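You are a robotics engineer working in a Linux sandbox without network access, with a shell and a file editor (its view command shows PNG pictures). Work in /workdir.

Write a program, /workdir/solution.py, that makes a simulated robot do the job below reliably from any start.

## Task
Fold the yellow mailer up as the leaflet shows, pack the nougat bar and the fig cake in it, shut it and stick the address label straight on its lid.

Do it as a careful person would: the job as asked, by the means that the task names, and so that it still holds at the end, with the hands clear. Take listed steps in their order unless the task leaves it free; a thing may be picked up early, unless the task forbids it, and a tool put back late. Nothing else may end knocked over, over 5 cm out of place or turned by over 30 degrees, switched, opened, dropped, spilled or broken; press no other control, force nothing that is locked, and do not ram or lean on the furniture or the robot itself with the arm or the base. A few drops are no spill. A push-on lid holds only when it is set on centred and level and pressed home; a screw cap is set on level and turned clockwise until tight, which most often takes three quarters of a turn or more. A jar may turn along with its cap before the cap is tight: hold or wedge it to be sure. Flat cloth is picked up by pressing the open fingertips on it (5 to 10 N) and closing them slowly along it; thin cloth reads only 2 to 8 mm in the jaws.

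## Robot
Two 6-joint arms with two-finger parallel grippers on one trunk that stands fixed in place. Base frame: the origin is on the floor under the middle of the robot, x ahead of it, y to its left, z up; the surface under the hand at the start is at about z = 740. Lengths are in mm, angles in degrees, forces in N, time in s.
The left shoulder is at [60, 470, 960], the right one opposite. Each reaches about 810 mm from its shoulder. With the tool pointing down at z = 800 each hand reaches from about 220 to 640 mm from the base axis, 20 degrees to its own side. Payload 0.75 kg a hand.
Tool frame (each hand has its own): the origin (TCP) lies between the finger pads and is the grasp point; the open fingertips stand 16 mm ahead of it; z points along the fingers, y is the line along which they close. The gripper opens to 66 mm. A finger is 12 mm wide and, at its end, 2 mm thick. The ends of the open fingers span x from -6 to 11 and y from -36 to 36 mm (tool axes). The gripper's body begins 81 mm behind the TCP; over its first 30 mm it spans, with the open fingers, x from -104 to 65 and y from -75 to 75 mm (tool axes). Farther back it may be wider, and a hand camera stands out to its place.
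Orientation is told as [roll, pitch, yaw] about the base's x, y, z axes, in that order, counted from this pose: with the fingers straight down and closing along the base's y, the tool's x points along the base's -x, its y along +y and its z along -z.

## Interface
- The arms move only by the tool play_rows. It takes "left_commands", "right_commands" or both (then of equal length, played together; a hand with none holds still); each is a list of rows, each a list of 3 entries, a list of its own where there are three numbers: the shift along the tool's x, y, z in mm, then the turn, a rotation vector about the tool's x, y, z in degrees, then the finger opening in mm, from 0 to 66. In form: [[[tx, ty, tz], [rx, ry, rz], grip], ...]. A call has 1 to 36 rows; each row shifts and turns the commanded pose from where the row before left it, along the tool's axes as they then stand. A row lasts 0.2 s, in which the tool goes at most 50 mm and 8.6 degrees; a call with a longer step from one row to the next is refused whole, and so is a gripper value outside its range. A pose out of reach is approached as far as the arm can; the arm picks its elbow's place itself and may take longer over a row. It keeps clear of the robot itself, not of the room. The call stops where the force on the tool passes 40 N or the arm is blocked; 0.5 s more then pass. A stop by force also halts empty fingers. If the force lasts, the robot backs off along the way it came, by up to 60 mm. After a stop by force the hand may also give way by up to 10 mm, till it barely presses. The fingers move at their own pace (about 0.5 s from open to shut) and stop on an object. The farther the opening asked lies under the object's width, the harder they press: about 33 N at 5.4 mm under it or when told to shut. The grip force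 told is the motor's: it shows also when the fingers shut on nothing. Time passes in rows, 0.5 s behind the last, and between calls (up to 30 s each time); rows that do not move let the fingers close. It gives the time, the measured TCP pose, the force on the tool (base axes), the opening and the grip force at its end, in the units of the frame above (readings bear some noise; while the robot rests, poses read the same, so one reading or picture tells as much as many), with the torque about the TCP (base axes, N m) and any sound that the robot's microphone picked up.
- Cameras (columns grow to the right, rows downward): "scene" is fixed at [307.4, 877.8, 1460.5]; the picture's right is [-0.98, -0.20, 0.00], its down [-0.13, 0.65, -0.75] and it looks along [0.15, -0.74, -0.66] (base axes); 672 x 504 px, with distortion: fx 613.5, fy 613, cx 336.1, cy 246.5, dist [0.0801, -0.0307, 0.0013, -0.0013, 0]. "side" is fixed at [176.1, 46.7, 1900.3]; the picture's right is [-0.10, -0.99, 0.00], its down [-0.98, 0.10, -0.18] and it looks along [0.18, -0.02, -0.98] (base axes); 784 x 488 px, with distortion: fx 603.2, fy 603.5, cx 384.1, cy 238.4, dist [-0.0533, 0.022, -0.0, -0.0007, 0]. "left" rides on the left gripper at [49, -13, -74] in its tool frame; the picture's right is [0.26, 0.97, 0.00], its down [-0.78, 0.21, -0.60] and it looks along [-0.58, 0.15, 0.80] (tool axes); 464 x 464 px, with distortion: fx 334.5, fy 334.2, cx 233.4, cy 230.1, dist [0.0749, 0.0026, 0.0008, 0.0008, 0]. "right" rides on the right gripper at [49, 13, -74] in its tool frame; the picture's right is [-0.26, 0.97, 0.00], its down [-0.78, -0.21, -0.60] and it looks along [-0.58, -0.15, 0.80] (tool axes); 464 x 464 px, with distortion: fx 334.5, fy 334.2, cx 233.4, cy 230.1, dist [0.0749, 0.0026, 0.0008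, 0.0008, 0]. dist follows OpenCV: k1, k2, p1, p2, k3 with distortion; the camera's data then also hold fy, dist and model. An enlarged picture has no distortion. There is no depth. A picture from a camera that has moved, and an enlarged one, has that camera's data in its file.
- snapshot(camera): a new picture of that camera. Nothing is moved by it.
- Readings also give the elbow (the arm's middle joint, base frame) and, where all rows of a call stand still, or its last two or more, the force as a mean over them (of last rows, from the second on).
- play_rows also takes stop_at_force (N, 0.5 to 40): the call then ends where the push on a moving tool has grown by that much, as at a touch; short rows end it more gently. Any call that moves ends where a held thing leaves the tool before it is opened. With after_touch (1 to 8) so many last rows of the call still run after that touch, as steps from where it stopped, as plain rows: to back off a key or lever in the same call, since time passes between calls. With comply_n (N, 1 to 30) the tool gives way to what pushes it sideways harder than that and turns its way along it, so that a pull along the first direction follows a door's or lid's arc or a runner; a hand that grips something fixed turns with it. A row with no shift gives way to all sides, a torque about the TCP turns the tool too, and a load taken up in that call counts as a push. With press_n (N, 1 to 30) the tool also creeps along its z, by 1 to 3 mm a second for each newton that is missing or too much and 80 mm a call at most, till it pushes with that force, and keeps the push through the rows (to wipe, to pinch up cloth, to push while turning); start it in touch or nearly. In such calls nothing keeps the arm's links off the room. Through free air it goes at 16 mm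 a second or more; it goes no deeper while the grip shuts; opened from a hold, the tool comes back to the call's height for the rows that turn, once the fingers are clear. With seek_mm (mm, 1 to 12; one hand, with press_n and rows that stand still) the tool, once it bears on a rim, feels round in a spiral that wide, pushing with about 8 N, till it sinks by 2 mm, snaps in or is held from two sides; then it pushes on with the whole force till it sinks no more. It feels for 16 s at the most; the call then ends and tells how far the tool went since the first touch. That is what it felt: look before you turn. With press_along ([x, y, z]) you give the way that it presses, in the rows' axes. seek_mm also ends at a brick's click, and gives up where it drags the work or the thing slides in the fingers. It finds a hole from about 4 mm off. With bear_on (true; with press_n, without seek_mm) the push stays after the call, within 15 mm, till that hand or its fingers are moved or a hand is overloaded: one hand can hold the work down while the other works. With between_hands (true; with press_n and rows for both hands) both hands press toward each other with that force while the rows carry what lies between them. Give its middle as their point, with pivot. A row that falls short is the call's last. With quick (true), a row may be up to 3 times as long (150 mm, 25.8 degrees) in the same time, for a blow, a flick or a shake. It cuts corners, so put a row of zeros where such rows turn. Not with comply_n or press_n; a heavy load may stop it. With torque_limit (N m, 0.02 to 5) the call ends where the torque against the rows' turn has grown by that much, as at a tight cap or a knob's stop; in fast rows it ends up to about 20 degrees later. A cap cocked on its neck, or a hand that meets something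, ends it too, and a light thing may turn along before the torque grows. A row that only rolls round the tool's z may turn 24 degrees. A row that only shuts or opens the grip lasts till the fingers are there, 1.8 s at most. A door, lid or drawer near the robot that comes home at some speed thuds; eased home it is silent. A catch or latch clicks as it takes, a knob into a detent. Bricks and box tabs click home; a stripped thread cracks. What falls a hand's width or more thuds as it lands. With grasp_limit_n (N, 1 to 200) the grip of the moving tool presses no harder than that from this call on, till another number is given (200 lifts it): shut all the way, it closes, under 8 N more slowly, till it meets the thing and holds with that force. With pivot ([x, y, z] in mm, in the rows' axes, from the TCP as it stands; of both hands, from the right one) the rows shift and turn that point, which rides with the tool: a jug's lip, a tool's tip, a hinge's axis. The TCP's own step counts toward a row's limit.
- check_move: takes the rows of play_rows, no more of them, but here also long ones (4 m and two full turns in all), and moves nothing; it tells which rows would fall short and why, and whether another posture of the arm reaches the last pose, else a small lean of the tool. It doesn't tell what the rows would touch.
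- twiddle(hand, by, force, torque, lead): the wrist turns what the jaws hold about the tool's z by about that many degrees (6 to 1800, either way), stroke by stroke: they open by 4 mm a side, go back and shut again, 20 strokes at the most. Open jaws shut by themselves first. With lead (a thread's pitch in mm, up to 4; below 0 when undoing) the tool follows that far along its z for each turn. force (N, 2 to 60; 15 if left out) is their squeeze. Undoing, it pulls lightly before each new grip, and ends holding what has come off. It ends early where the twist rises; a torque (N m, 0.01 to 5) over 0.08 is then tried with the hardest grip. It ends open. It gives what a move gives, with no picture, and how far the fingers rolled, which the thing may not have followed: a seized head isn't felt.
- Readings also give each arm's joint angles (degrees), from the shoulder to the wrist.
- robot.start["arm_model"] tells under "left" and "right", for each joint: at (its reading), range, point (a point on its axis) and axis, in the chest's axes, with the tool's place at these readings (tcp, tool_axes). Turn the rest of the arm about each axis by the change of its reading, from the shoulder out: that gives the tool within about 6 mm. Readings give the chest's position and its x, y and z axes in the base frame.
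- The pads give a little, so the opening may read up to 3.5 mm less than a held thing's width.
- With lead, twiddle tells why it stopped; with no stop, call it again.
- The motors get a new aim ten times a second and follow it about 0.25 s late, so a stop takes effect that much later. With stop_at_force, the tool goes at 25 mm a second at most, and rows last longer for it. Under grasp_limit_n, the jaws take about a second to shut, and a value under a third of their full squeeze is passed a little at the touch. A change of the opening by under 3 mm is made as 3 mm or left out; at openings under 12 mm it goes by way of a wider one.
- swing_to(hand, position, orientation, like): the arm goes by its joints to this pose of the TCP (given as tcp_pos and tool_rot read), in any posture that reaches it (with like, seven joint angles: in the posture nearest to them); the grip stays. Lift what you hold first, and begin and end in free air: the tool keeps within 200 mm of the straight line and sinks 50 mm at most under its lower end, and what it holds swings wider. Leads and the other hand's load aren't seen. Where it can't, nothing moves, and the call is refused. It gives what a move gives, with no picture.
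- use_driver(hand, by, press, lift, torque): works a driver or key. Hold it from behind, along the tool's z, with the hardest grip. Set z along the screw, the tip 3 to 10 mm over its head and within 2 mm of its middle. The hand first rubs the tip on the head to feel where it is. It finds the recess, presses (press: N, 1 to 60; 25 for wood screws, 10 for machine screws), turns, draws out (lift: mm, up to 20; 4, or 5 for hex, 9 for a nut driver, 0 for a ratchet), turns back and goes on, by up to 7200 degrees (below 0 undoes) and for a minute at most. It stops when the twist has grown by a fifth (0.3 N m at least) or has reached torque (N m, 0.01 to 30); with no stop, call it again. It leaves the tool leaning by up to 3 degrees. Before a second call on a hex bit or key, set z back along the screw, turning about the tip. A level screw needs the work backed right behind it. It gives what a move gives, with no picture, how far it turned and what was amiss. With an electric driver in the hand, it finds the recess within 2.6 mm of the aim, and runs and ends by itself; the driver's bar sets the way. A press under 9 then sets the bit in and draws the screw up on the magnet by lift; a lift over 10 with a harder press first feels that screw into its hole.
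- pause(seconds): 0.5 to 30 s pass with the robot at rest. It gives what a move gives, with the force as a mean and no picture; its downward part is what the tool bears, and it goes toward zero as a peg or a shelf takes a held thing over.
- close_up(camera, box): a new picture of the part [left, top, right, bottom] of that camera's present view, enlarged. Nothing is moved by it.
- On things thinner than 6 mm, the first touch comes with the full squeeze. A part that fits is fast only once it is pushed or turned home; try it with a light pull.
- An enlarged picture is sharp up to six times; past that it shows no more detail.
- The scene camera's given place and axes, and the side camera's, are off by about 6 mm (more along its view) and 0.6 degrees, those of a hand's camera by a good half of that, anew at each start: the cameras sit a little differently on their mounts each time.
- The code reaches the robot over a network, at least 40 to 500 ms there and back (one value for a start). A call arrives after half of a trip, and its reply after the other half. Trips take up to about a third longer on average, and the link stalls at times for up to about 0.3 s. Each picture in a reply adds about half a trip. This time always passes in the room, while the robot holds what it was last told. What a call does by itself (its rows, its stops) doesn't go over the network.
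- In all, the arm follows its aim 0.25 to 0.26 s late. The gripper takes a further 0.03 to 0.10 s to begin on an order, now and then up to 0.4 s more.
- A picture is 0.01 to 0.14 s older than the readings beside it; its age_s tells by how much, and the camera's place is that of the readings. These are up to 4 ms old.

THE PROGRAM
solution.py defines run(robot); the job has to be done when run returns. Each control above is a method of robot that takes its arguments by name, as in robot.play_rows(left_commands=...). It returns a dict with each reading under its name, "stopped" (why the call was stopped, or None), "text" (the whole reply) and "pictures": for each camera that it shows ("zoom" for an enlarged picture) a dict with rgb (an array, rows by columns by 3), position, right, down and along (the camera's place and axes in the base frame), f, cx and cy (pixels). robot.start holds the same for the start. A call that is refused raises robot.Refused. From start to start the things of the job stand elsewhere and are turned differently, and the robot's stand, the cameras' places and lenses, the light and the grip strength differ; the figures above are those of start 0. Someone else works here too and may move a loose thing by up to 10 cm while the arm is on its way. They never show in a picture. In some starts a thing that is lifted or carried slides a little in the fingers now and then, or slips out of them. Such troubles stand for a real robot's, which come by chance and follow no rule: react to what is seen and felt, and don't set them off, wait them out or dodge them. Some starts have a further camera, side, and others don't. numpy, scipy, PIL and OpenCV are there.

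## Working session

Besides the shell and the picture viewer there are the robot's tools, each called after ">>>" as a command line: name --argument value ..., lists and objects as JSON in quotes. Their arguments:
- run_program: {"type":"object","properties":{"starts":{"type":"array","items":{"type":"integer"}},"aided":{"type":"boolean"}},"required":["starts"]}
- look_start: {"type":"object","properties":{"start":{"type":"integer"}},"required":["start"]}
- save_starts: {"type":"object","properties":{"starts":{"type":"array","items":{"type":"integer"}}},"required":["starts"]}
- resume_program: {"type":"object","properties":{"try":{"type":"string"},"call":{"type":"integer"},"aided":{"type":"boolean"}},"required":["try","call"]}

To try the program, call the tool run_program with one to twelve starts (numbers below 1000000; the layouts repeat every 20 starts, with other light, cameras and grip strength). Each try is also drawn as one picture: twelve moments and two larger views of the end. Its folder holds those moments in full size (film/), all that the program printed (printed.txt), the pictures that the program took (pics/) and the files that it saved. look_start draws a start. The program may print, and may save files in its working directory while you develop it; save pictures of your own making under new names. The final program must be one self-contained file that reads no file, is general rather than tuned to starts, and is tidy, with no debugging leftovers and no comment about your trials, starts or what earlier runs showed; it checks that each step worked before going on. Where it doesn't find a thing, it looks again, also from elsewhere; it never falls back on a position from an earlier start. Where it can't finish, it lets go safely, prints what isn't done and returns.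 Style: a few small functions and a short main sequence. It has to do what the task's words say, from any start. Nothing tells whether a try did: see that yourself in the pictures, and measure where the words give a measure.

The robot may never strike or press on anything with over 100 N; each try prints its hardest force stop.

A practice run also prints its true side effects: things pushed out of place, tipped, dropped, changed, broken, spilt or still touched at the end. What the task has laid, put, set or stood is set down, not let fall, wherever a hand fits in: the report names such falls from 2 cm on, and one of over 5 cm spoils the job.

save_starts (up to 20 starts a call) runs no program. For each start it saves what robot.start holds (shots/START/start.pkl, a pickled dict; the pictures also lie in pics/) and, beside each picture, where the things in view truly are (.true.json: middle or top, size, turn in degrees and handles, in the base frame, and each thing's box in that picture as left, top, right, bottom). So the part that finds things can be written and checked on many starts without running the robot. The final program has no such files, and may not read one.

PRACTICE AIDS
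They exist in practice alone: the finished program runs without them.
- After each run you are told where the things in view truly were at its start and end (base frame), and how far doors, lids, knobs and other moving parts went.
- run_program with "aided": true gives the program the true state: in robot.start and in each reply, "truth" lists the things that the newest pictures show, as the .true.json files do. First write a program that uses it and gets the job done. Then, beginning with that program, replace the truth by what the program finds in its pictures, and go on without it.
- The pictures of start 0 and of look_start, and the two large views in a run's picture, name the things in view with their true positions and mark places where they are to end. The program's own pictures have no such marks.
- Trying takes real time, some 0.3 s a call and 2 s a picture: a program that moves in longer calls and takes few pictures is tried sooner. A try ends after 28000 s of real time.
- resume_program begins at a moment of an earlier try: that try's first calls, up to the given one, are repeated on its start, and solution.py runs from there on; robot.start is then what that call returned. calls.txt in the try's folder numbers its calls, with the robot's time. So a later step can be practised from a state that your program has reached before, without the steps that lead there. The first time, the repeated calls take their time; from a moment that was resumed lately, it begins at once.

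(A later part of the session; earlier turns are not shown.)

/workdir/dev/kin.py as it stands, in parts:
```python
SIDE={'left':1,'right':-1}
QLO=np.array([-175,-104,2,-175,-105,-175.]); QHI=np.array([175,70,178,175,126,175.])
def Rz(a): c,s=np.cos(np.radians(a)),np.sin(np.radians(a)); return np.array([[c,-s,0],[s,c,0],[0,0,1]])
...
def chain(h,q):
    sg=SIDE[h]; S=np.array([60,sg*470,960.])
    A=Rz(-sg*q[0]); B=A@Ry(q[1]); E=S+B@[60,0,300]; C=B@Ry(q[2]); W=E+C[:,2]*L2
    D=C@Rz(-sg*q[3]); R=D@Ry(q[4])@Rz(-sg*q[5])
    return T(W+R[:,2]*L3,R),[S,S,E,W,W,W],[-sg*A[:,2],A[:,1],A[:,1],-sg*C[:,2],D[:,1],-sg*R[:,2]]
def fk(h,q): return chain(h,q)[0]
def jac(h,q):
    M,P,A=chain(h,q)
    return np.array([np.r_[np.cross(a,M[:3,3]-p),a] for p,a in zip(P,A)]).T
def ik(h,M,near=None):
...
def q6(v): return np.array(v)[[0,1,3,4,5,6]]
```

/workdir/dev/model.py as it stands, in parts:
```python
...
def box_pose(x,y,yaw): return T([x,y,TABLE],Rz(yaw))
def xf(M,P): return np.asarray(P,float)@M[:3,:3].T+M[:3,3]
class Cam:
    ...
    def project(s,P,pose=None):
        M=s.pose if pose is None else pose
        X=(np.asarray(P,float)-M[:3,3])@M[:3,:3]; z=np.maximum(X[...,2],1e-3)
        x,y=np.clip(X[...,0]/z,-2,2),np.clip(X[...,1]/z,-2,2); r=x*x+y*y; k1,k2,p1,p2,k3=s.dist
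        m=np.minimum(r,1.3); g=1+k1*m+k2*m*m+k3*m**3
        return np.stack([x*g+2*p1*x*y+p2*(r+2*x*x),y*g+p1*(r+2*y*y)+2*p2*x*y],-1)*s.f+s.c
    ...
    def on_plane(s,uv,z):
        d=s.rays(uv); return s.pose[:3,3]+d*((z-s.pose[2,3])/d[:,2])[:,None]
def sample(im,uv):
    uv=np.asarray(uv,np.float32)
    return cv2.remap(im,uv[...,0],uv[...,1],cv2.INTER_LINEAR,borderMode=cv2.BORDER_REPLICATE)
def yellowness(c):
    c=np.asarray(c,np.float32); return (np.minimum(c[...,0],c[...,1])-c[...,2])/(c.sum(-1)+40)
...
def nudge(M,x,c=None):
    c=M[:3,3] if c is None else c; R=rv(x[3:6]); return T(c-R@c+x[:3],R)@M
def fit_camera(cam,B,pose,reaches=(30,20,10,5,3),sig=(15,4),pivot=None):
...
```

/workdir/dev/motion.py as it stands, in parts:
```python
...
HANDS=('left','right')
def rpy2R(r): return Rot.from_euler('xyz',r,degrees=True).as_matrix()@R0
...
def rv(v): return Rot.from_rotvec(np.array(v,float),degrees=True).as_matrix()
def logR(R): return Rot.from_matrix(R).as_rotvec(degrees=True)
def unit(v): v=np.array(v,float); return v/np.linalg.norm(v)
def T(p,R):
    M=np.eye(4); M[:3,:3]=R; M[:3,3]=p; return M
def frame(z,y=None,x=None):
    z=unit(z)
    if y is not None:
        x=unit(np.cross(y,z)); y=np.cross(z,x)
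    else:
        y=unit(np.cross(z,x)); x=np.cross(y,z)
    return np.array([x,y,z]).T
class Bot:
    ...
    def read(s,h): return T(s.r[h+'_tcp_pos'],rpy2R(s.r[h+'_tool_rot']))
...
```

View /workdir/tmp/a.png

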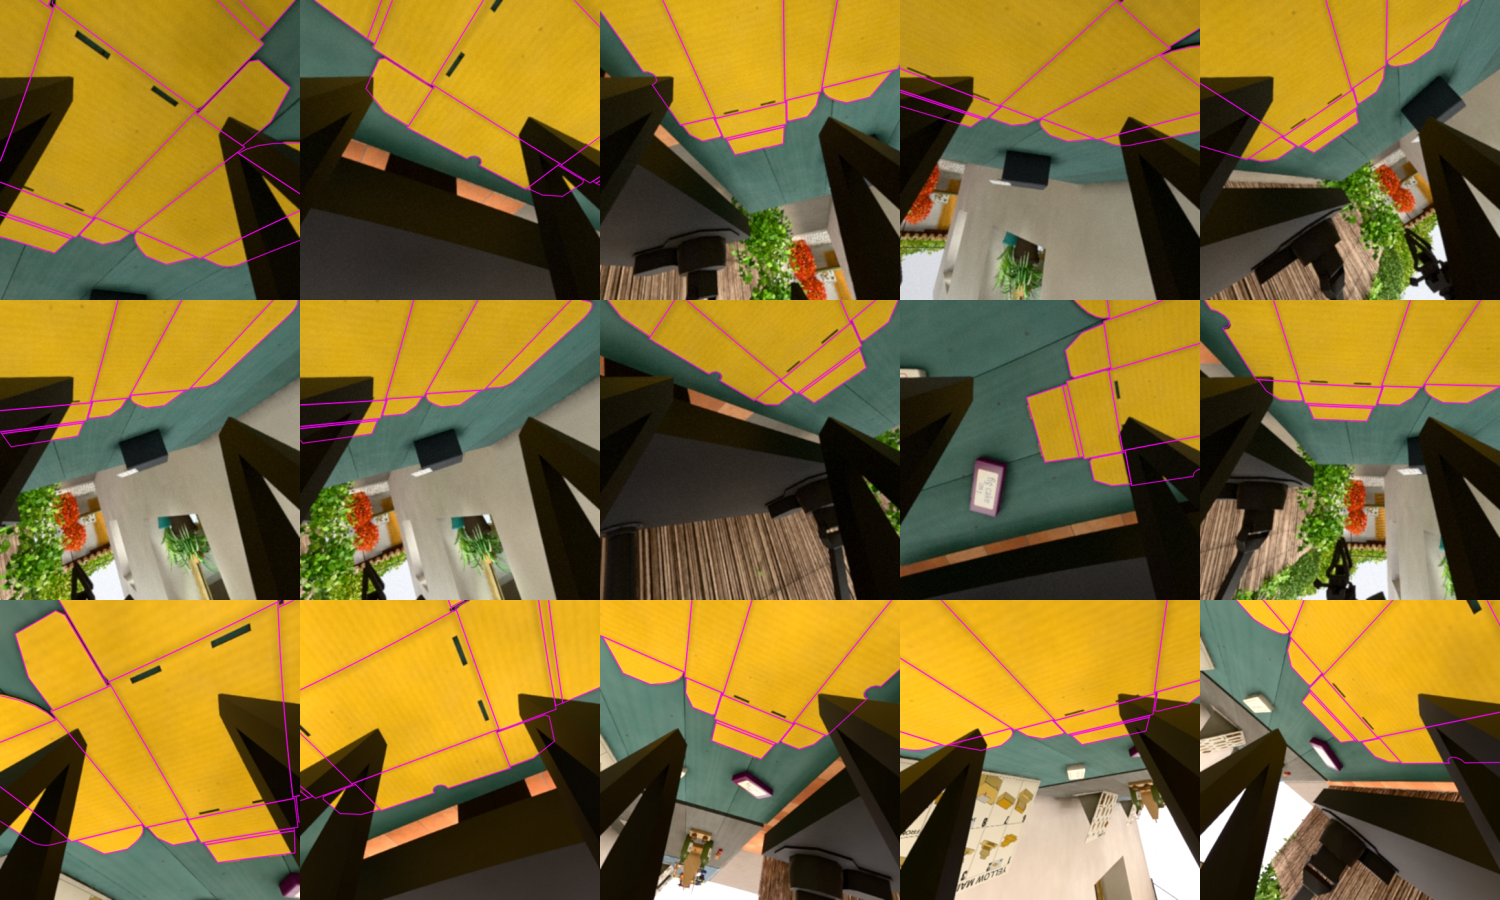

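```bash
cd /workdir; cat > tmp/v2.py <<'EOF'
exec(open('dev/motion.py').read()+open('dev/kin.py').read()+open('dev/model.py').read())
from scipy.optimize import least_squares
np.set_printoptions(precision=2,suppress=True,linewidth=200)
st,log=pickle.load(open('runs/004_start11/log.pkl','rb'))
B=box_pose(332.6,-6.3,-96.1)
def grav(h,q):
    M,P,A=chain(h,q); pts=[(P[1]+P[2])/2,(P[2]+P[3])/2,P[3]+M[:3,2]*85]; m=[0.8,0.9,0.9]
    first=[0,0,1,2,2,2]
    return np.array([sum(np.cross(pts[k]-P[j],[0,0,-9.81*m[k]])@A[j] for k in range(first[j],3))/1000 for j in range(6)])
for h in HANDS:
    D=[]
    for l in log:
        if l['cam']!=h: continue
        c=Cam(l['pic']); M=T(l['r'][h+'_tcp_pos'],rpy2R(l['r'][h+'_tool_rot']))
        pose,i=fit_camera(c,B,c.told,pivot=M[:3,3])
        if i['n']<40: continue
        q=ik(h,M,q6(l['r'][h+'_joint angles'])); 
        if abs(q[4])<5: q=q6(l['r'][h+'_joint angles'])
        D.append((q,M,np.linalg.inv(M)@c.told,pose,np.linalg.cholesky(np.linalg.inv(i['cov'])).T,grav(h,q)))
    print(D[0][2].round(4))
    for name,use in (('off',[0,1,2,3,4,5]),('off+mount',range(12)),('off+mount+flex',range(16)),('all',range(22))):
        use=list(use)
        def errs(y):
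            x=np.zeros(22); x[use]=y; o=[]
            for q,M,C,pose,W,g in D:
                dq=x[:6].copy(); dq[1:5]+=x[12:16]*g[1:5]
                P=T(x[16:19],rv(x[19:22]))@fk(h,q+dq)@np.linalg.inv(fk(h,q))@M@C@T(x[6:9],rv(x[9:12]))
                E=P@np.linalg.inv(pose); o.append(np.r_[xf(E,M[:3,3])-M[:3,3],logR(E[:3,:3])])
            return np.array(o)
        s=least_squares(lambda y:np.r_[np.concatenate([d[4]@e for d,e in zip(D,errs(y))]),y*0.1],np.zeros(len(use)),loss='soft_l1',f_scale=3)
        print(h,name,s.x,'\n   cost',s.cost,'med err',np.median(abs(errs(s.x)),0))
    print(errs(s.x))
EOF
python3 tmp/v2.py
```

```text
[[  0.26  -0.78  -0.58  48.67]
 [  0.97   0.2    0.15 -11.9 ]
 [ -0.    -0.6    0.8  -74.74]
 [  0.     0.     0.     1.  ]]
left off [-1.03  0.17 -0.45  4.49 -0.49 -6.1 ] 
   cost 2263.3025549497293 med err [2.66 2.13 2.71 0.22 0.52 0.15]
left off+mount [ -1.1   -0.3    0.19   4.22  -0.77  85.77  46.3   38.5   35.22  -0.32 -54.99  73.46] 
   cost 564.2058129415291 med err [0.76 0.95 1.08 0.21 0.22 0.11]
left off+mount+flex [ -1.18  -0.84   0.6    4.33  -0.8  -21.52 -12.6    0.33   7.99  -0.46   9.34 -12.29   0.04  -0.02   0.65  -0.13] 
   cost 416.59711125407455 med err [0.67 0.86 1.2  0.21 0.16 0.11]
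left all [ -0.16  -1.44   0.31   4.33  -0.77 -17.54  -8.89   1.78   7.12  -0.25   6.92  -9.23   0.03  -0.02  -0.06  -0.16   0.66   7.5   -7.98   0.4    0.32   0.99] 
   cost 242.82336121522437 med err [0.6  0.66 0.97 0.24 0.06 0.1 ]
[[ 0.25 -0.43  0.5   0.22  0.04  0.1 ]
 [ 4.47  3.24 -7.48 -0.82  2.66  0.99]
 [ 0.35  1.14 -0.52 -0.23  0.01 -0.1 ]
 [-0.51 -0.58  0.6   0.07  0.06  0.1 ]
 [-0.7   0.02 -0.53 -0.3  -0.08  0.04]
 [-1.48  0.15 -1.07 -0.19 -0.16  0.18]
 [-0.77 -0.16 -1.64 -0.2  -0.08  0.05]
 [-0.34  1.74 -0.85 -0.27 -0.05  0.03]
 [ 3.09 -2.6  -0.    0.59  0.69  0.16]
 [ 0.34  0.04 -1.02 -0.19 -0.02 -0.1 ]
 [-1.16 -1.28  2.32  0.42  0.07  0.2 ]
 [-0.46 -0.74  1.39  0.22  0.04  0.09]
 [-0.69  0.15 -0.93 -0.26 -0.13  0.07]
 [-0.17 -0.85  1.29  0.26  0.02 -0.  ]]
[[ -0.26  -0.78  -0.58  49.16]
 [  0.97  -0.21  -0.15  12.49]
 [ -0.    -0.6    0.8  -74.5 ]
 [  0.     0.     0.     1.  ]]
right off [ 1.13  0.34 -0.03 -1.67 -1.57  0.25] 
   cost 1620.6436594641534 med err [3.66 2.08 0.84 0.1  0.68 0.21]
right off+mount [  0.92   0.26  -0.06  -1.43  -1.51  54.35 -43.25  12.25  10.06  -0.58  32.41 -43.75] 
   cost 828.0569995507196 med err [2.81 1.55 0.72 0.3  0.37 0.18]
right off+mount+flex [  0.95  -0.67   0.51  -1.45  -1.55  51.13 -40.49   9.57  10.31  -0.4   30.37 -41.14   0.07  -0.08   1.7    0.51] 
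   cost 616.4808270151643 med err [2.37 1.26 0.34 0.25 0.4  0.2 ]
right all [ 0.79 -0.57  0.51 -1.64 -1.49  4.04 -3.4  -3.92 -1.62 -0.26  2.79 -3.77  0.03 -0.03  0.06  0.17 -0.98  7.22 -2.82  0.01 -0.05 -0.71] 
   cost 161.10180792498642 med err [0.62 1.05 0.35 0.17 0.11 0.15]
[[ 0.24  0.02  0.15 -0.    0.11  0.01]
 [ 0.86 -2.57  0.3   0.17  0.17 -0.36]
 [ 0.54 -1.61 -0.67  0.27  0.    0.06]
 [-0.35  0.62 -0.7   0.08 -0.03 -0.06]
 [ 0.52  0.69 -1.07  0.29 -0.05  0.07]
 [ 0.04  1.05  0.06 -0.25 -0.12 -0.1 ]
 [ 0.68  0.31  0.17  0.    0.14 -0.17]
 [ 0.18  1.66  2.92 -0.27  0.45 -0.37]
 [-0.37  1.33  0.6  -0.17  0.07 -0.15]
 [ 1.74  0.08 -0.41 -0.16  0.57 -0.26]
 [-1.08  0.28 -0.35  0.17 -0.28 -0.04]
 [ 1.99 -1.81 -0.58  0.21  0.12  0.37]
 [ 1.71 -1.36 -0.34  0.13  0.1   0.26]
 [ 1.82 -1.45 -0.12  0.17  0.11  0.31]
 [-0.62  0.42 -0.14  0.01 -0.05 -0.14]]
```

```bash
cd /workdir; cat > tmp/v3.py <<'EOF'
exec(open('dev/motion.py').read()+open('dev/kin.py').read()+open('dev/model.py').read())
st,log=pickle.load(open('runs/004_start11/log.pkl','rb'))
ims=[]
for k in (0,14,15):
    l=log[k]; h=l['cam']; c=Cam(l['pic']); M=T(l['r'][h+'_tcp_pos'],rpy2R(l['r'][h+'_tool_rot']))
    im=((c.rgb[...,::-1]/255.)**0.45*255).astype('uint8'); im=cv2.resize(im,None,fx=1.5,fy=1.5,interpolation=cv2.INTER_CUBIC)
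    w=l['r'][h+'_width']/2
    for s in(1,-1):
      for P in ([-6,s*w,16],[6,s*w,16],[0,s*w,0]):
        uv=(c.project(xf(M,P))+.5)*1.5-.5; cv2.circle(im,tuple(uv.round().astype(int).tolist()),2,(0,0,255),-1)
    ims.append(im[100:500])
cv2.imwrite('tmp/a.png',np.vstack(ims))
EOF
python3 tmp/v3.py
```

```text
(no output)
```

View /workdir/tmp/a.png

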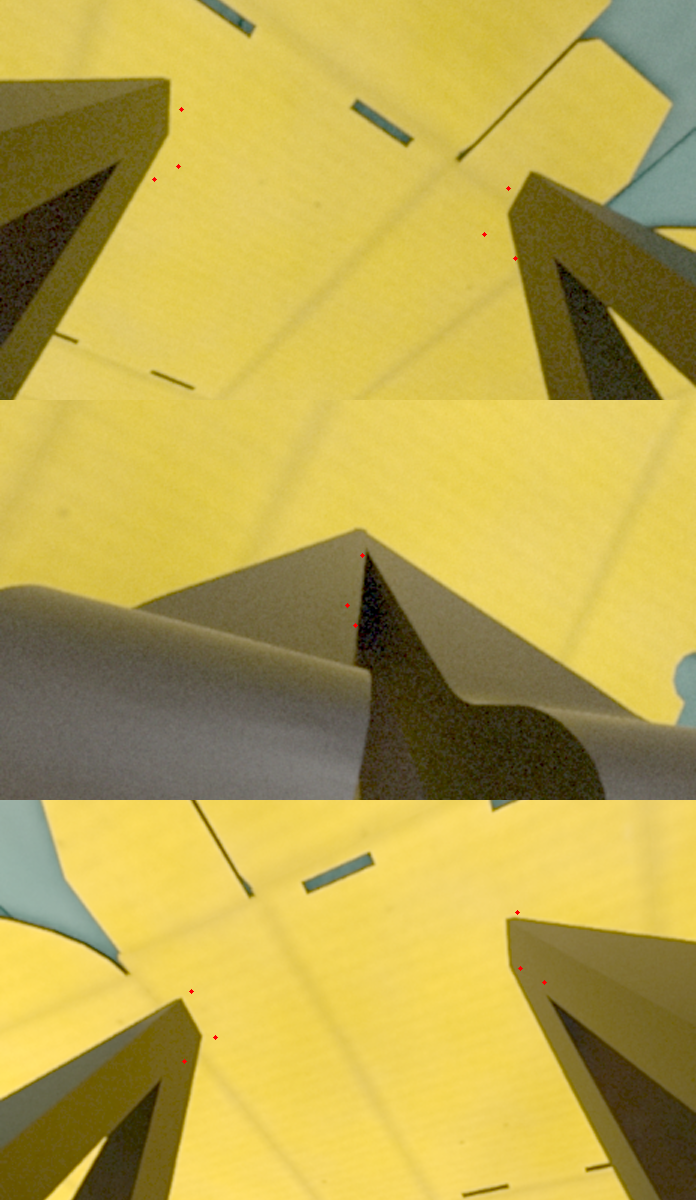

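```bash
cd /workdir; cat > tmp/v4.py <<'EOF'
exec(open('dev/motion.py').read()+open('dev/kin.py').read()+open('dev/model.py').read())
ims=[]
X,Y=np.meshgrid(np.arange(950,50,-4.),np.arange(700,-600,-4.),indexing='ij')
for s in range(20):
    d=pickle.load(open(f'shots/{s}/start.pkl','rb')); P=np.stack([X,Y,0*X+741],-1)
    a=[]
    for n in ('side','scene'):
        c=Cam(d['pictures'][n]); uv=c.project(P); im=sample(c.rgb,uv); im[(uv[...,0]<0)|(uv[...,1]<0)|(uv[...,0]>c.w)|(uv[...,1]>c.h)]=0; a.append(im)
    im=np.where(((a[0].max(-1)<70)&(a[1].max(-1)>a[0].max(-1)+25))[...,None],a[1],a[0])[...,::-1].copy()
    for x in range(200,900,100): cv2.line(im,(0,(950-x)//4),(8,(950-x)//4),(0,0,255),1); cv2.putText(im,str(x//100),(10,(950-x)//4+4),0,.35,(0,0,255))
    cv2.line(im,(175,0),(175,225),(255,255,255),1); cv2.putText(im,str(s),(290,20),0,.7,(0,0,255),2)
    ims.append(im)
cv2.imwrite('tmp/a.png',np.vstack([np.hstack(ims[k*4:k*4+4]) for k in range(5)]))
EOF
python3 tmp/v4.py
```

```text
(no output)
```

View /workdir/tmp/a.png

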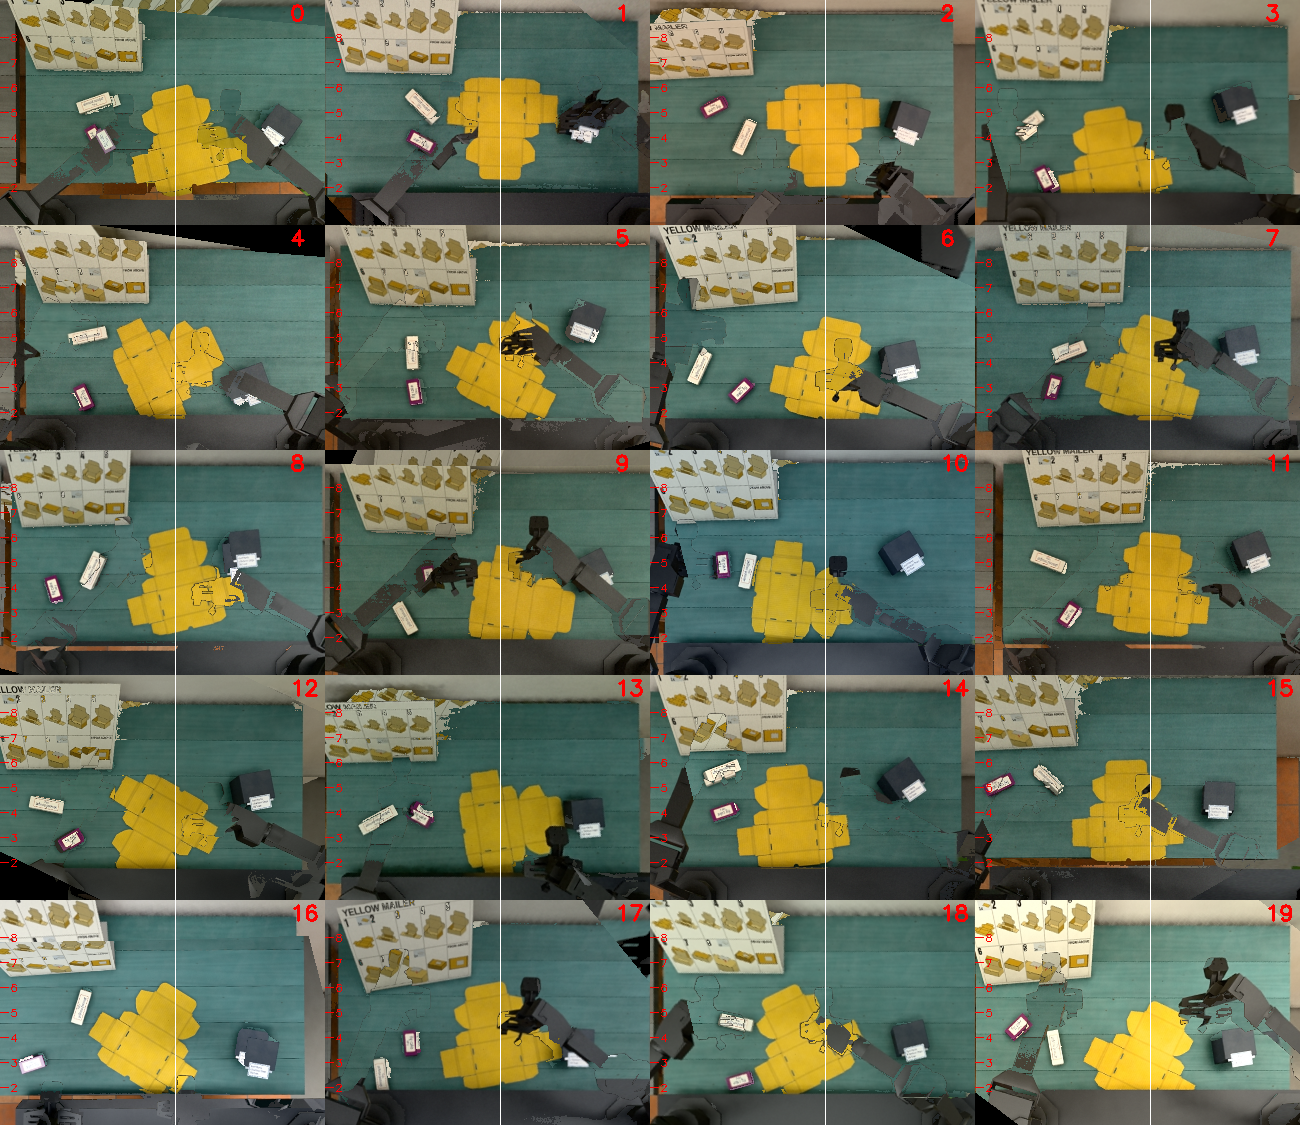

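```bash
cd /workdir; cat > tmp/v5.py <<'EOF'
exec(open('dev/motion.py').read()+open('dev/kin.py').read()+open('dev/model.py').read())
d=pickle.load(open(f'shots/0/start.pkl','rb'))
a=Cam(d['pictures']['scene']); b=Cam(d['pictures']['side'])
for z in (800,830,850,870,890):
    print(z,a.on_plane([[526,45],[543,480],[521,50],[519,470]],z).round(),b.on_plane([[100,381],[600,328]],z).round().tolist())
EOF
python3 tmp/v5.py
```

```text
800 [[ 132. -723.  800.]
 [ 149.  484.  800.]
 [ 145. -690.  800.]
 [ 174.  478.  800.]] [[169.0, 561.0, 800.0], [173.0, -348.0, 800.0]]
830 [[ 140. -650.  830.]
 [ 156.  502.  830.]
 [ 152. -619.  830.]
 [ 180.  496.  830.]] [[169.0, 547.0, 830.0], [173.0, -337.0, 830.0]]
850 [[ 145. -602.  850.]
 [ 161.  514.  850.]
 [ 157. -571.  850.]
 [ 184.  508.  850.]] [[169.0, 538.0, 850.0], [173.0, -330.0, 850.0]]
870 [[ 150. -553.  870.]
 [ 165.  526.  870.]
 [ 162. -524.  870.]
 [ 188.  520.  870.]] [[169.0, 528.0, 870.0], [173.0, -323.0, 870.0]]
890 [[ 155. -505.  890.]
 [ 170.  538.  890.]
 [ 167. -476.  890.]
 [ 193.  532.  890.]] [[169.0, 519.0, 890.0], [173.0, -316.0, 890.0]]
```

```bash
cd /workdir; cat > dev/sense.py <<'EOF'
from scipy.optimize import least_squares
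def find_blank(cams,px=5.):
    """coarse pose of the flat blank from the fixed cameras"""
    X,Y=np.meshgrid(np.arange(-150,950,px),np.arange(-550,650,px),indexing='ij')
    P=np.stack([X,Y,0*X+TABLE+THICK],-1); vote=np.zeros(X.shape,np.float32)
    for c in cams:
        uv=c.project(P); C=sample(cv2.GaussianBlur(c.rgb,(0,0),1),uv).astype(np.float32)
        seen=(uv>0).all(-1)&(uv[...,0]<c.w)&(uv[...,1]<c.h)
        vote+=seen*((yellowness(C)>.24)*1.-((C[...,1]>C[...,0]*1.25)&(C[...,1]>35)))
    best=(-1e9,); k=int(310/px)
    for yaw in range(0,360,3):
        t=np.zeros((2*k+1,2*k+1),np.float32)
        for v in PANELS.values():
            q=np.array(v[3])@Rz(yaw)[:2,:2].T/px+k
            cv2.fillPoly(t,[np.round(q[:,::-1]*16).astype(np.int32)],1,shift=4)
        m=cv2.matchTemplate(vote,t,cv2.TM_CCORR); i,j=np.unravel_index(m.argmax(),m.shape)
        if m[i,j]>best[0]: best=(m[i,j],X[i+k,j+k],Y[i+k,j+k],yaw)
    return np.array(best[1:],float),best[0]*px*px
def sag(h,q):
    M,P,A=chain(h,q); pts=[(P[1]+P[2])/2,(P[2]+P[3])/2,P[3]+M[:3,2]*85]
    return np.array([sum(np.cross(p-P[j],[0,0,-.0085])@A[j] for p in pts[k:]) for j,k in enumerate((0,0,1,2,2,2))])
ARM_SD=np.r_[1.5,1.5,1.5,4,2,3, 0,.08,.08,.2,.3,0, 6,6,6,.5,.5,.5, 3,3,3,.35,.35,.35]
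def diff(A,B,c):
    E=A@np.linalg.inv(B); return np.r_[xf(E,c)-c,logR(E[:3,:3])]
def pose6(x): return T(x[:3],rv(x[3:6]))
class Rig:
    """where the hands and cameras truly are, given their readings"""
    def __init__(s,start,blank):
        s.arm={h:np.zeros(24) for h in HANDS}; s.blank=blank
        s.fixed={n:Cam(p).told for n,p in start['pictures'].items() if n not in HANDS}; s.told=dict(s.fixed)
        s.views=[]; s.fixed_views=[]
    def tool(s,h,q,x=None,g=None):
        x=s.arm[h] if x is None else x
        g=sag(h,q) if g is None else g
        return nudge(fk(h,q+x[:6]+x[6:12]*g),x[12:18],np.array([350,0,800.]))
    def joints(s,h,M,near=None):
        N=M
        for _ in range(4):
            q=ik(h,N,near)
            if q is None: return None
            near=q; N=N@np.linalg.inv(s.tool(h,q))@M
        return ik(h,N,near)
    def camera(s,h,q,mount,x=None,g=None):
        x=s.arm[h] if x is None else x
        return s.tool(h,q,x,g)@nudge(mount,x[18:24])
    def solve(s):
        def res(y):
            B=box_pose(*y[:3]); o=[y[3:27],y[27:51]]; x={'left':y[3:27]*ARM_SD,'right':y[27:51]*ARM_SD}
            for h,q,g,mount,rel,c,W in s.views:
                o.append(W@diff(np.linalg.inv(B)@s.camera(h,q,mount,x[h],g),rel,c))
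            for n,rel in s.fixed_views:
                o.append(diff(B@rel,s.told[n],s.told[n][:3,3])/[8,8,10,.6,.6,.6])
            return np.concatenate(o)
        y=np.r_[s.blank,s.arm['left']/(ARM_SD+1e-9),s.arm['right']/(ARM_SD+1e-9)]
        r=least_squares(res,y,loss='soft_l1',f_scale=2,max_nfev=12); y=r.x
        s.blank=y[:3]; s.arm={'left':y[3:27]*ARM_SD,'right':y[27:51]*ARM_SD}
        for n,rel in s.fixed_views: s.fixed[n]=box_pose(*y[:3])@rel
        return r
    def add_fixed(s,n,pic):
        c=Cam(pic); B=box_pose(*s.blank); k=c.f[0]/600
        pose,i=fit_camera(c,B,s.fixed[n],reaches=(12*k,8*k,5,3,3),sig=(20,1.5),pivot=B[:3,3])
        s.fixed_views.append((n,np.linalg.inv(B)@pose)); return i
    def add_view(s,h,q,M,pic):
        c=Cam(pic); mount=np.linalg.inv(M)@c.told; B=box_pose(*s.blank); Bi=np.linalg.inv(B)
        pose,i=fit_camera(c,B,s.camera(h,q,mount),pivot=M[:3,3],reaches=(30,20,10,5,3),sig=(20,5))
        if i['n']>40 and i['n']>.8*i['all']:
            A=np.kron(np.eye(2),Bi[:3,:3]); cov=A@i['cov']@A.T+np.diag([.5,.5,.5,.1,.1,.1])**2
            s.views.append((h,q,sag(h,q),mount,Bi@pose,xf(Bi,M[:3,3]),np.linalg.cholesky(np.linalg.inv(cov)).T))
        return i
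EOF
cat > dev/bot.py <<'EOF'
def blend(A,B,t): return T(A[:3,3]+(B[:3,3]-A[:3,3])*t,A[:3,:3]@rv(logR(A[:3,:3].T@B[:3,:3])*t))
def gap(A,B): return np.linalg.norm(A[:3,3]-B[:3,3]),np.linalg.norm(logR(A[:3,:3].T@B[:3,:3]))
class Fail(Exception): pass
class Arms:
    def __init__(s,robot,rig):
        s.robot=robot; s.rig=rig; s.r=robot.start; s.log=[]; s.calls=0
        s.q={h:s.read(h) for h in HANDS}      # where the joints are meant to be
        s.sent={h:s.q[h].copy() for h in HANDS}  # what the motors were told
        s.grip={h:s.r[h+'_width'] for h in HANDS}
        s.lag={h:np.array([[.2,.85,.4,.3,.35,.3],[-.2,-1.45,-.55,-.3,-.45,-.3]]) for h in HANDS}
        s.way={h:np.zeros(6) for h in HANDS}
    def told(s,h): return T(s.r[h+'_tcp_pos'],rpy2R(s.r[h+'_tool_rot']))
    def read(s,h):
        q=q6(s.r[h+'_joint angles']).astype(float); M=s.told(h); W=np.array([1,1,1,2,2,2.])
        J=jac(h,q); J[:3]*=np.pi/180; e=diff(M,fk(h,q),M[:3,3])
        return q+np.linalg.lstsq(np.r_[J*W[:,None],np.eye(6)*2],np.r_[e*W,np.zeros(6)],rcond=None)[0]
    def at(s,h): return s.rig.tool(h,s.read(h))
    def aim(s,h): return s.rig.tool(h,s.q[h])
    def force(s,h): return np.array(s.r.get(h+'_mean force',s.r[h+'_force']))
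    def send(s,Q,**k):
        """Q: hand -> [(motor angles, grip)] one per row"""
        rows={h:[] for h in Q}; last={h:s.sent[h] for h in Q}; ends={h:[] for h in Q}
        for i in range(len(next(iter(Q.values())))):
            A={h:fk(h,last[h]) for h in Q}; B={h:fk(h,Q[h][i][0]) for h in Q}
            n=max(1,*[int(np.ceil(max(np.array(gap(A[h],B[h]))/[49,8.5]))) for h in Q])
            for h in Q:
                for j in range(n):
                    D=np.linalg.inv(blend(A[h],B[h],j/n))@blend(A[h],B[h],(j+1)/n)
                    rows[h].append([D[:3,3].tolist(),logR(D[:3,:3]).tolist(),float(Q[h][i][1])])
                last[h]=Q[h][i][0]
        n=len(rows[h])
        for i in range(0,n,36):
            s.r=s.robot.play_rows(**{h+'_commands':v[i:i+36] for h,v in rows.items()},**k); s.calls+=1
            if s.r['stopped'] or 'short' in s.r['text']:
                print('STOP',s.calls,s.r['stopped'],[l for l in s.r['text'].split('\n') if 'short' in l])
                for h in Q: s.q[h]=s.read(h); s.sent[h]=s.q[h].copy(); s.grip[h]=Q[h][-1][1]
                return False
        for h in Q: s.sent[h]=last[h]; s.grip[h]=Q[h][-1][1]
        return True
    def run(s,Q,wait=0,**k):
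        """Q: hand -> [(joint angles, grip)]; adds the lead that friction needs"""
        out={}
        for h,P in Q.items():
            out[h]=[]; prev=s.q[h]
            for q,g in P+[P[-1]]*wait:
                if (q<QLO).any() or (q>QHI).any(): raise Fail('joint limit %s %s'%(h,q.round()))
                s.way[h]=np.clip(s.way[h]+(q-prev)/.25,-1,1); prev=q; w=s.way[h]
                out[h].append((q+s.lag[h][0]*(1+w)/2+s.lag[h][1]*(1-w)/2,g))
            s.q[h]=prev
        return s.send(out,**k)
    def plan(s,h,M,near):
        q=s.rig.joints(h,M,near)
        if q is None: raise Fail('out of reach %s %s'%(h,M[:3,3].round()))
        return q
    def go(s,step=25,turn=7,wait=0,kw={},joint=False,**tg):
        W={}
        for h,v in tg.items():
            g=s.grip[h]; W[h]=[(s.aim(h),g)]
            for w in (v if isinstance(v,list) else [v]):
                if isinstance(w,tuple): w,g=w
                W[h].append((W[h][-1][0] if w is None else w,g))
        n=max(len(w) for w in W.values())
        for w in W.values(): w+=[w[-1]]*(n-len(w))
        Q={h:[] for h in W}; q={h:s.q[h] for h in W}
        for i in range(1,n):
            k=max(1,*[int(np.ceil(max(np.array(gap(w[i-1][0],w[i][0]))/[step,turn])-1e-3)) for w in W.values()])
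            if joint:
                end={h:s.plan(h,w[i][0],None) for h,w in W.items()}
                k=max(k,*[int(np.abs(end[h]-q[h]).max()/turn) for h in W])
            for h,w in W.items():
                q0=q[h]
                for j in range(1,k+1):
                    q[h]=q0+(end[h]-q0)*j/k if joint else s.plan(h,blend(w[i-1][0],w[i][0],j/k),q[h])
                    Q[h].append((q[h],w[i][1]))
        return s.run(Q,wait,**kw)
    def settle(s,*hands,tol=1.2,tries=4):
        for _ in range(tries):
            Q={}
            for h in hands:
                e=s.q[h]-s.read(h)
                if np.linalg.norm(s.at(h)[:3,3]-s.aim(h)[:3,3])<tol: continue
                t=s.sent[h]+e
                for j in range(6):
                    if abs(e[j])>.12 and e[j]*s.way[h][j]<=0:
                        s.way[h][j]=np.sign(e[j]); t[j]=s.q[h][j]+s.lag[h][int(e[j]<0),j]*.8
                Q[h]=[(t,s.grip[h])]
            if not Q: break
            s.send(Q)
    def show(s,h,tag=''):
        M=s.at(h); C=s.aim(h)
        note(tag,h[0],'#',s.calls,'aim',C[:3,3].round(1),'err',(M[:3,3]-C[:3,3]).round(1),'rot',logR(M[:3,:3]@C[:3,:3].T).round(1),'F',s.force(h),'w',s.r[h+'_width'])
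    def keep(s,cam,r,tag):
        s.calls+=1; p=next(iter(r['pictures'].values()))
        s.log.append(dict(tag=tag,cam=cam,pic=p,r={k:v for k,v in s.r.items() if k not in('pictures','text')},truth=r.get('truth'),q={h:s.read(h) for h in HANDS},call=s.calls))
        if 'truth' in r: s.r['truth']=r['truth']
        return p
    def snap(s,cam,tag=''): return s.keep(cam,s.robot.snapshot(camera=cam),tag)
    def zoom(s,cam,P,tag='',margin=10):
        c=Cam(s.robot.start['pictures'][cam],s.rig.fixed.get(cam)); uv=c.project(P)
        lo=np.maximum(uv.min(0)-margin,0); hi=np.minimum(uv.max(0)+margin,[c.w,c.h])
        return s.keep(cam,s.robot.close_up(camera=cam,box=[*lo.tolist(),*hi.tolist()]),tag)
NOTES=open('notes.txt','w')
def note(*a): print(*a,file=NOTES,flush=True)
np.set_printoptions(precision=1,suppress=True,linewidth=200)
def tilted(h,tilt,az,roll):
    """tool leaning by tilt toward az (0: away from its shoulder), camera on top when roll is 0"""
    sg=SIDE[h]; d=Rz(sg*(az-58))@[1.,0,0]; z=np.cos(np.radians(tilt))*np.array([0,0,-1])+np.sin(np.radians(tilt))*d
    return frame(z,x=d+[0,0,.3])@Rz(sg*roll)
PARK={h:T([330,SIDE[h]*400,1000],tilted(h,0,0,-110)) for h in HANDS}
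def calibrate(robot):
    fixed=[n for n in robot.start['pictures'] if n not in HANDS]
    blank,score=find_blank([Cam(robot.start['pictures'][n]) for n in fixed])
    rig=Rig(robot.start,blank); a=Arms(robot,rig)
    a.go(joint=True,step=40,**PARK)
    B=box_pose(*blank); pts=xf(B,np.c_[EP,0*EP[:,0]])
    for n in fixed:
        i=rig.add_fixed(n,a.zoom(n,pts)); note(n,i['n'],i['all'],i['rms'],i['x'],i['sd'])
    mid=xf(B,[0,50,0])
    for h in HANDS:
        sg=SIDE[h]
        for k,(tilt,az,roll,dist) in enumerate(VIEWS):
            R=tilted(h,tilt,az,roll); look=R@[-.58,.15*sg,.8]
            p=mid-look*dist-R@[49,-13*sg,-74]; p[0]=np.clip(p[0],280,520); p[2]=max(p[2],830)
            while True:
                q=ik(h,T(p,R))
                if q is not None and q[1]<62 and q[2]>30: break
                p+=unit([60-p[0],sg*470-p[1],0])*10
            a.go(joint=True,step=40,wait=1,**{h:T(p,R)}); a.show(h); 
            i=rig.add_view(h,a.read(h),a.told(h),a.snap(h)); note('  ',a.q[h],i['n'],i['all'],i['x'],i['sd'])
            if k==1: rig.solve()
        a.go(joint=True,step=40,**{h:PARK[h]})
    r=rig.solve(); note('blank',rig.blank,r.cost,rig.arm)
    return rig,a
VIEWS=[(25,0,0,330),(10,0,-60,330),(35,-50,-40,300),(40,50,30,300),(15,60,80,300),(40,0,0,220),(0,0,110,260),(0,0,-120,260)]
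EOF
cat > tmp/t.py <<'EOF'
exec(''.join(open(f'dev/{n}.py').read() for n in ('motion','kin','model','sense','bot')))
import json,time
for s in range(20):
    d=pickle.load(open(f'shots/{s}/start.pkl','rb')); t=json.load(open(f'shots/{s}/pics/000_scene.true.json'))['things'][0]
    t0=time.time(); print(s,find_blank([Cam(d['pictures']['scene'])]),t['centre'],t['yaw']%360,round(time.time()-t0,1))
for h in HANDS:
    print(ik(h,PARK[h]),PARK[h][:3,0])
    for tilt,az,roll,dist in VIEWS:
        sg=SIDE[h];R=tilted(h,tilt,az,roll); look=R@[-.58,.15*sg,.8]; p=np.array([400,0,740])-look*dist-R@[49,-13*sg,-74]
        print(p,look,ik(h,T(p,R)))
EOF
python3 tmp/t.py
```

```text
0 (array([305., -70., 282.]), np.float32(121925.0)) [324.0, -52.0, 741.0] 283.0 0.2
1 (array([500., -10.,  87.]), np.float32(70925.0)) [514.0, -8.0, 741.0] 89.0 0.2
2 (array([495.,  20.,  90.]), np.float32(111000.0)) [498.0, 13.0, 741.0] 91.0 0.2
3 (array([225., 125., 279.]), np.float32(80350.0)) [233.0, 138.0, 741.0] 279.0 0.2
4 (array([355., 100., 204.]), np.float32(91275.0)) [346.0, 89.0, 741.0] 205.0 0.2
5 (array([315.,  10., 243.]), np.float32(64200.0)) [340.0, -4.0, 741.0] 244.0 0.2
6 (array([300.,   0., 258.]), np.float32(90475.0)) [293.0, 1.0, 741.0] 258.0 0.2
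7 (array([285.,  40., 255.]), np.float32(55375.0)) [295.0, 36.0, 741.0] 255.0 0.2
8 (array([350., -45., 282.]), np.float32(114150.0)) [354.0, -46.0, 741.0] 283.0 0.2
9 (array([330.,   5., 171.]), np.float32(93100.0)) [331.0, -2.0, 741.0] 172.0 0.2
10 (array([355., 185., 174.]), np.float32(105325.0)) [360.0, 169.0, 741.0] 174.0 0.2
11 (array([335., -15., 264.]), np.float32(107250.0)) [333.0, -6.0, 741.0] 264.0 0.2
12 (array([400.,  45.,  60.]), np.float32(100850.0)) [400.0, 37.0, 741.0] 61.0 0.2
13 (array([360.,  20., 189.]), np.float32(101225.0)) [352.0, 33.0, 741.0] 189.0 0.2
14 (array([315., 130., 276.]), np.float32(115125.0)) [311.0, 121.0, 741.0] 276.0 0.2
15 (array([320.,  90., 270.]), np.float32(113950.0)) [328.0, 93.0, 741.0] 271.0 0.2
16 (array([340., 155., 237.]), np.float32(86625.0)) [345.0, 136.0, 741.0] 238.0 0.2
17 (array([335., -10., 279.]), np.float32(78500.0)) [322.0, 10.0, 741.0] 280.0 0.2
18 (array([320.,  75., 294.]), np.float32(109300.0)) [332.0, 57.0, 741.0] 296.0 0.2
19 (array([240.,  50., 243.]), np.float32(95700.0)) [256.0, 45.0, 741.0] 244.0 0.2
[  14.5  -13.9  116.6   -0.    77.3 -113.5] [0.6 0.8 0. ]
[456.8 -22.  972.4] [-0.2  0.1 -1. ] [ 50.1  43.1  44.    3.6  68.2 171.5]
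[523.2  69.9 934. ] [-0.5 -0.3 -0.8] [  39.8   57.3   21.3    3.1   91.9 -137.8]
[510.1  -0.4 919.1] [-0.5 -0.  -0.9] None
[383.8 -32.8 947. ] [ 0.1  0.1 -1. ] [  67.9   37.4   64.5  -39.2   61.7 -136. ]
[ 412.5 -117.2  914.1] [-0.1  0.5 -0.8] None
[414.1  15.1 868.7] [-0.1 -0.1 -1. ] [ 50.4  29.8  94.5  17.2  16.7 157.7]
[305.8 -46.6 874. ] [ 0.5  0.3 -0.8] [64.6 51.9 42.7 -0.  85.4 76.6]
[424.8 102.1 874. ] [-0.1 -0.6 -0.8] [ 45.2  37.7  69.1  -0.   73.2 -72.8]
[  14.5  -13.9  116.6    0.    77.3 -113.5] [ 0.6 -0.8  0. ]
[456.8  22.  972.4] [-0.2 -0.1 -1. ] [ 50.1  43.1  44.    3.6  68.2 171.5]
[523.2 -69.9 934. ] [-0.5  0.3 -0.8] [  39.8   57.3   21.3    3.1   91.9 -137.8]
[510.1   0.4 919.1] [-0.5  0.  -0.9] None
[383.8  32.8 947. ] [ 0.1 -0.1 -1. ] [  67.9   37.4   64.5  -39.2   61.7 -136. ]
[412.5 117.2 914.1] [-0.1 -0.5 -0.8] None
[414.1 -15.1 868.7] [-0.1  0.1 -1. ] [ 50.4  29.8  94.5  17.2  16.7 157.7]
[305.8  46.6 874. ] [ 0.5 -0.3 -0.8] [64.6 51.9 42.7  0.  85.4 76.6]
[ 424.8 -102.1  874. ] [-0.1  0.6 -0.8] [ 45.2  37.7  69.1   0.   73.2 -72.8]
```

```bash
cd /workdir; python3 - <<'EOF'
s=open('dev/bot.py').read()
s=s.replace("camera on top when roll is 0","roll as the last joint's")
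s=s.replace("return frame(z,x=d+[0,0,.3])@Rz(sg*roll)","return frame(z,x=-d-[0,0,.3])@Rz(-sg*roll)")
s=s.replace("tilted(h,0,0,-110)","tilted(h,0,0,-60)")
s=s.replace("VIEWS=[(25,0,0,330),(10,0,-60,330),(35,-50,-40,300),(40,50,30,300),(15,60,80,300),(40,0,0,220),(0,0,110,260),(0,0,-120,260)]","VIEWS=[(0,0,-30,380),(10,0,-100,340),(35,0,-150,300),(35,-50,-90,300),(-15,0,10,300),(40,55,90,300),(15,0,100,340),(30,0,150,260)]")
open('dev/bot.py','w').write(s)
EOF
cat > tmp/t.py <<'EOF'
exec(''.join(open(f'dev/{n}.py').read() for n in ('motion','kin','model','sense','bot')))
for h in HANDS:
    print(ik(h,PARK[h]),PARK[h][:3,0])
    for tilt,az,roll,dist in VIEWS:
        sg=SIDE[h];R=tilted(h,tilt,az,roll); look=R@[-.58,.15*sg,.8]; p=np.array([400,0,740])-look*dist-R@[49,-13*sg,-74]
        print(p,look,ik(h,T(p,R)))
EOF
python3 tmp/t.py
cat > build.sh <<'EOF'
#!/bin/bash
# usage: build.sh exp.py
cat dev/motion.py dev/kin.py dev/model.py dev/sense.py dev/bot.py "$@" > solution.py
EOF
chmod +x build.sh; mkdir -p exp; cat > exp/e1.py <<'EOF'
def run(robot):
    rig,a=calibrate(robot)
    try:
        B=box_pose(*rig.blank)
        for h in HANDS:
            sg=SIDE[h]
            M=T(xf(B,[-sg*40,0,0])+[0,0,70],tilted(h,0,0,0))
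            a.go(joint=True,**{h:M}); a.show(h,'a'); a.settle(h); a.show(h,'settled')
            for g in (66,40,15,0):
                a.go(wait=4,**{h:(None,g)}); a.snap(h,'finger')
            for z in (25,):
                M[2,3]=740+z+16; a.go(**{h:M}); a.show(h,'b'); a.settle(h); a.show(h,'settled')
            M[2,3]=750; a.go(step=8,**{h:M}); a.show(h,'touch')
            a.go(**{h:(T(M[:3,3]+[0,0,80],M[:3,:3]),66)})
            a.go(joint=True,step=40,**{h:PARK[h]})
    finally: pickle.dump((robot.start,a.log,rig.__dict__),open('log.pkl','wb'))
EOF
./build.sh exp/e1.py
```

```text
[  14.5  -13.9  116.6   -0.    77.3 -103.5] [0.5 0.9 0. ]
[350.  169.8 970. ] [ 0.2 -0.6 -0.8] [ 46.   12.9  90.4  -0.   76.6 -42. ]
[505.  119.8 933. ] [-0.4 -0.5 -0.8] [  36.9   38.9   56.2    3.7   75.7 -121.7]
[466.1  64.5 928.9] [-0.3 -0.3 -0.9] [  41.8   25.8   86.    16.1   35.3 -176.7]
[556.4  76.9 857.6] [-0.7 -0.4 -0.6] None
[317.5  31.6 930.8] [ 0.4 -0.1 -0.9] [ 59.4  46.9  42.6   0.4 105.5  11.5]
[ 311.4 -120.5  887.7] [ 0.4  0.6 -0.7] [ 78.1  64.6  24.2 -38.9  81.4 167.7]
[287.  -82.1 947.6] [ 0.4  0.3 -0.8] [ 68.6  42.2  48.   -2.8  75.  110.9]
[386.9 -32.5 906.6] [ 0.1  0.2 -1. ] [ 56.8  33.6  75.4   1.   41.1 148.2]
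[  14.5  -13.9  116.6    0.    77.3 -103.5] [ 0.5 -0.9  0. ]
[ 350.  -169.8  970. ] [ 0.2  0.6 -0.8] [ 46.   12.9  90.4   0.   76.6 -42. ]
[ 505.  -119.8  933. ] [-0.4  0.5 -0.8] [  36.9   38.9   56.2    3.7   75.7 -121.7]
[466.1 -64.5 928.9] [-0.3  0.3 -0.9] [  41.8   25.8   86.    16.1   35.3 -176.7]
[556.4 -76.9 857.6] [-0.7  0.4 -0.6] None
[317.5 -31.6 930.8] [ 0.4  0.1 -0.9] [ 59.4  46.9  42.6   0.4 105.5  11.5]
[311.4 120.5 887.7] [ 0.4 -0.6 -0.7] [ 78.1  64.6  24.2 -38.9  81.4 167.7]
[287.   82.1 947.6] [ 0.4 -0.3 -0.8] [ 68.6  42.2  48.   -2.8  75.  110.9]
[386.9  32.5 906.6] [ 0.1 -0.2 -1. ] [ 56.8  33.6  75.4   1.   41.1 148.2]
```

```bash
cd /workdir; sed -i 's/(35,0,-150,300),(35,-50,-90,300)/(35,0,-125,300),(35,-50,-70,300)/; s/(40,55,90,300)/(40,55,70,300)/' dev/bot.py; ./build.sh exp/e1.py; tail -22 solution.py
```

```text
            i=rig.add_view(h,a.read(h),a.told(h),a.snap(h)); note('  ',a.q[h],i['n'],i['all'],i['x'],i['sd'])
            if k==1: rig.solve()
        a.go(joint=True,step=40,**{h:PARK[h]})
    r=rig.solve(); note('blank',rig.blank,r.cost,rig.arm)
    return rig,a
VIEWS=[(0,0,-30,380),(10,0,-100,340),(35,0,-125,300),(35,-50,-70,300),(-15,0,10,300),(40,55,70,300),(15,0,100,340),(30,0,150,260)]
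def run(robot):
    rig,a=calibrate(robot)
    try:
        B=box_pose(*rig.blank)
        for h in HANDS:
            sg=SIDE[h]
            M=T(xf(B,[-sg*40,0,0])+[0,0,70],tilted(h,0,0,0))
            a.go(joint=True,**{h:M}); a.show(h,'a'); a.settle(h); a.show(h,'settled')
            for g in (66,40,15,0):
                a.go(wait=4,**{h:(None,g)}); a.snap(h,'finger')
            for z in (25,):
                M[2,3]=740+z+16; a.go(**{h:M}); a.show(h,'b'); a.settle(h); a.show(h,'settled')
            M[2,3]=750; a.go(step=8,**{h:M}); a.show(h,'touch')
            a.go(**{h:(T(M[:3,3]+[0,0,80],M[:3,:3]),66)})
            a.go(joint=True,step=40,**{h:PARK[h]})
    finally: pickle.dump((robot.start,a.log,rig.__dict__),open('log.pkl','wb'))
```

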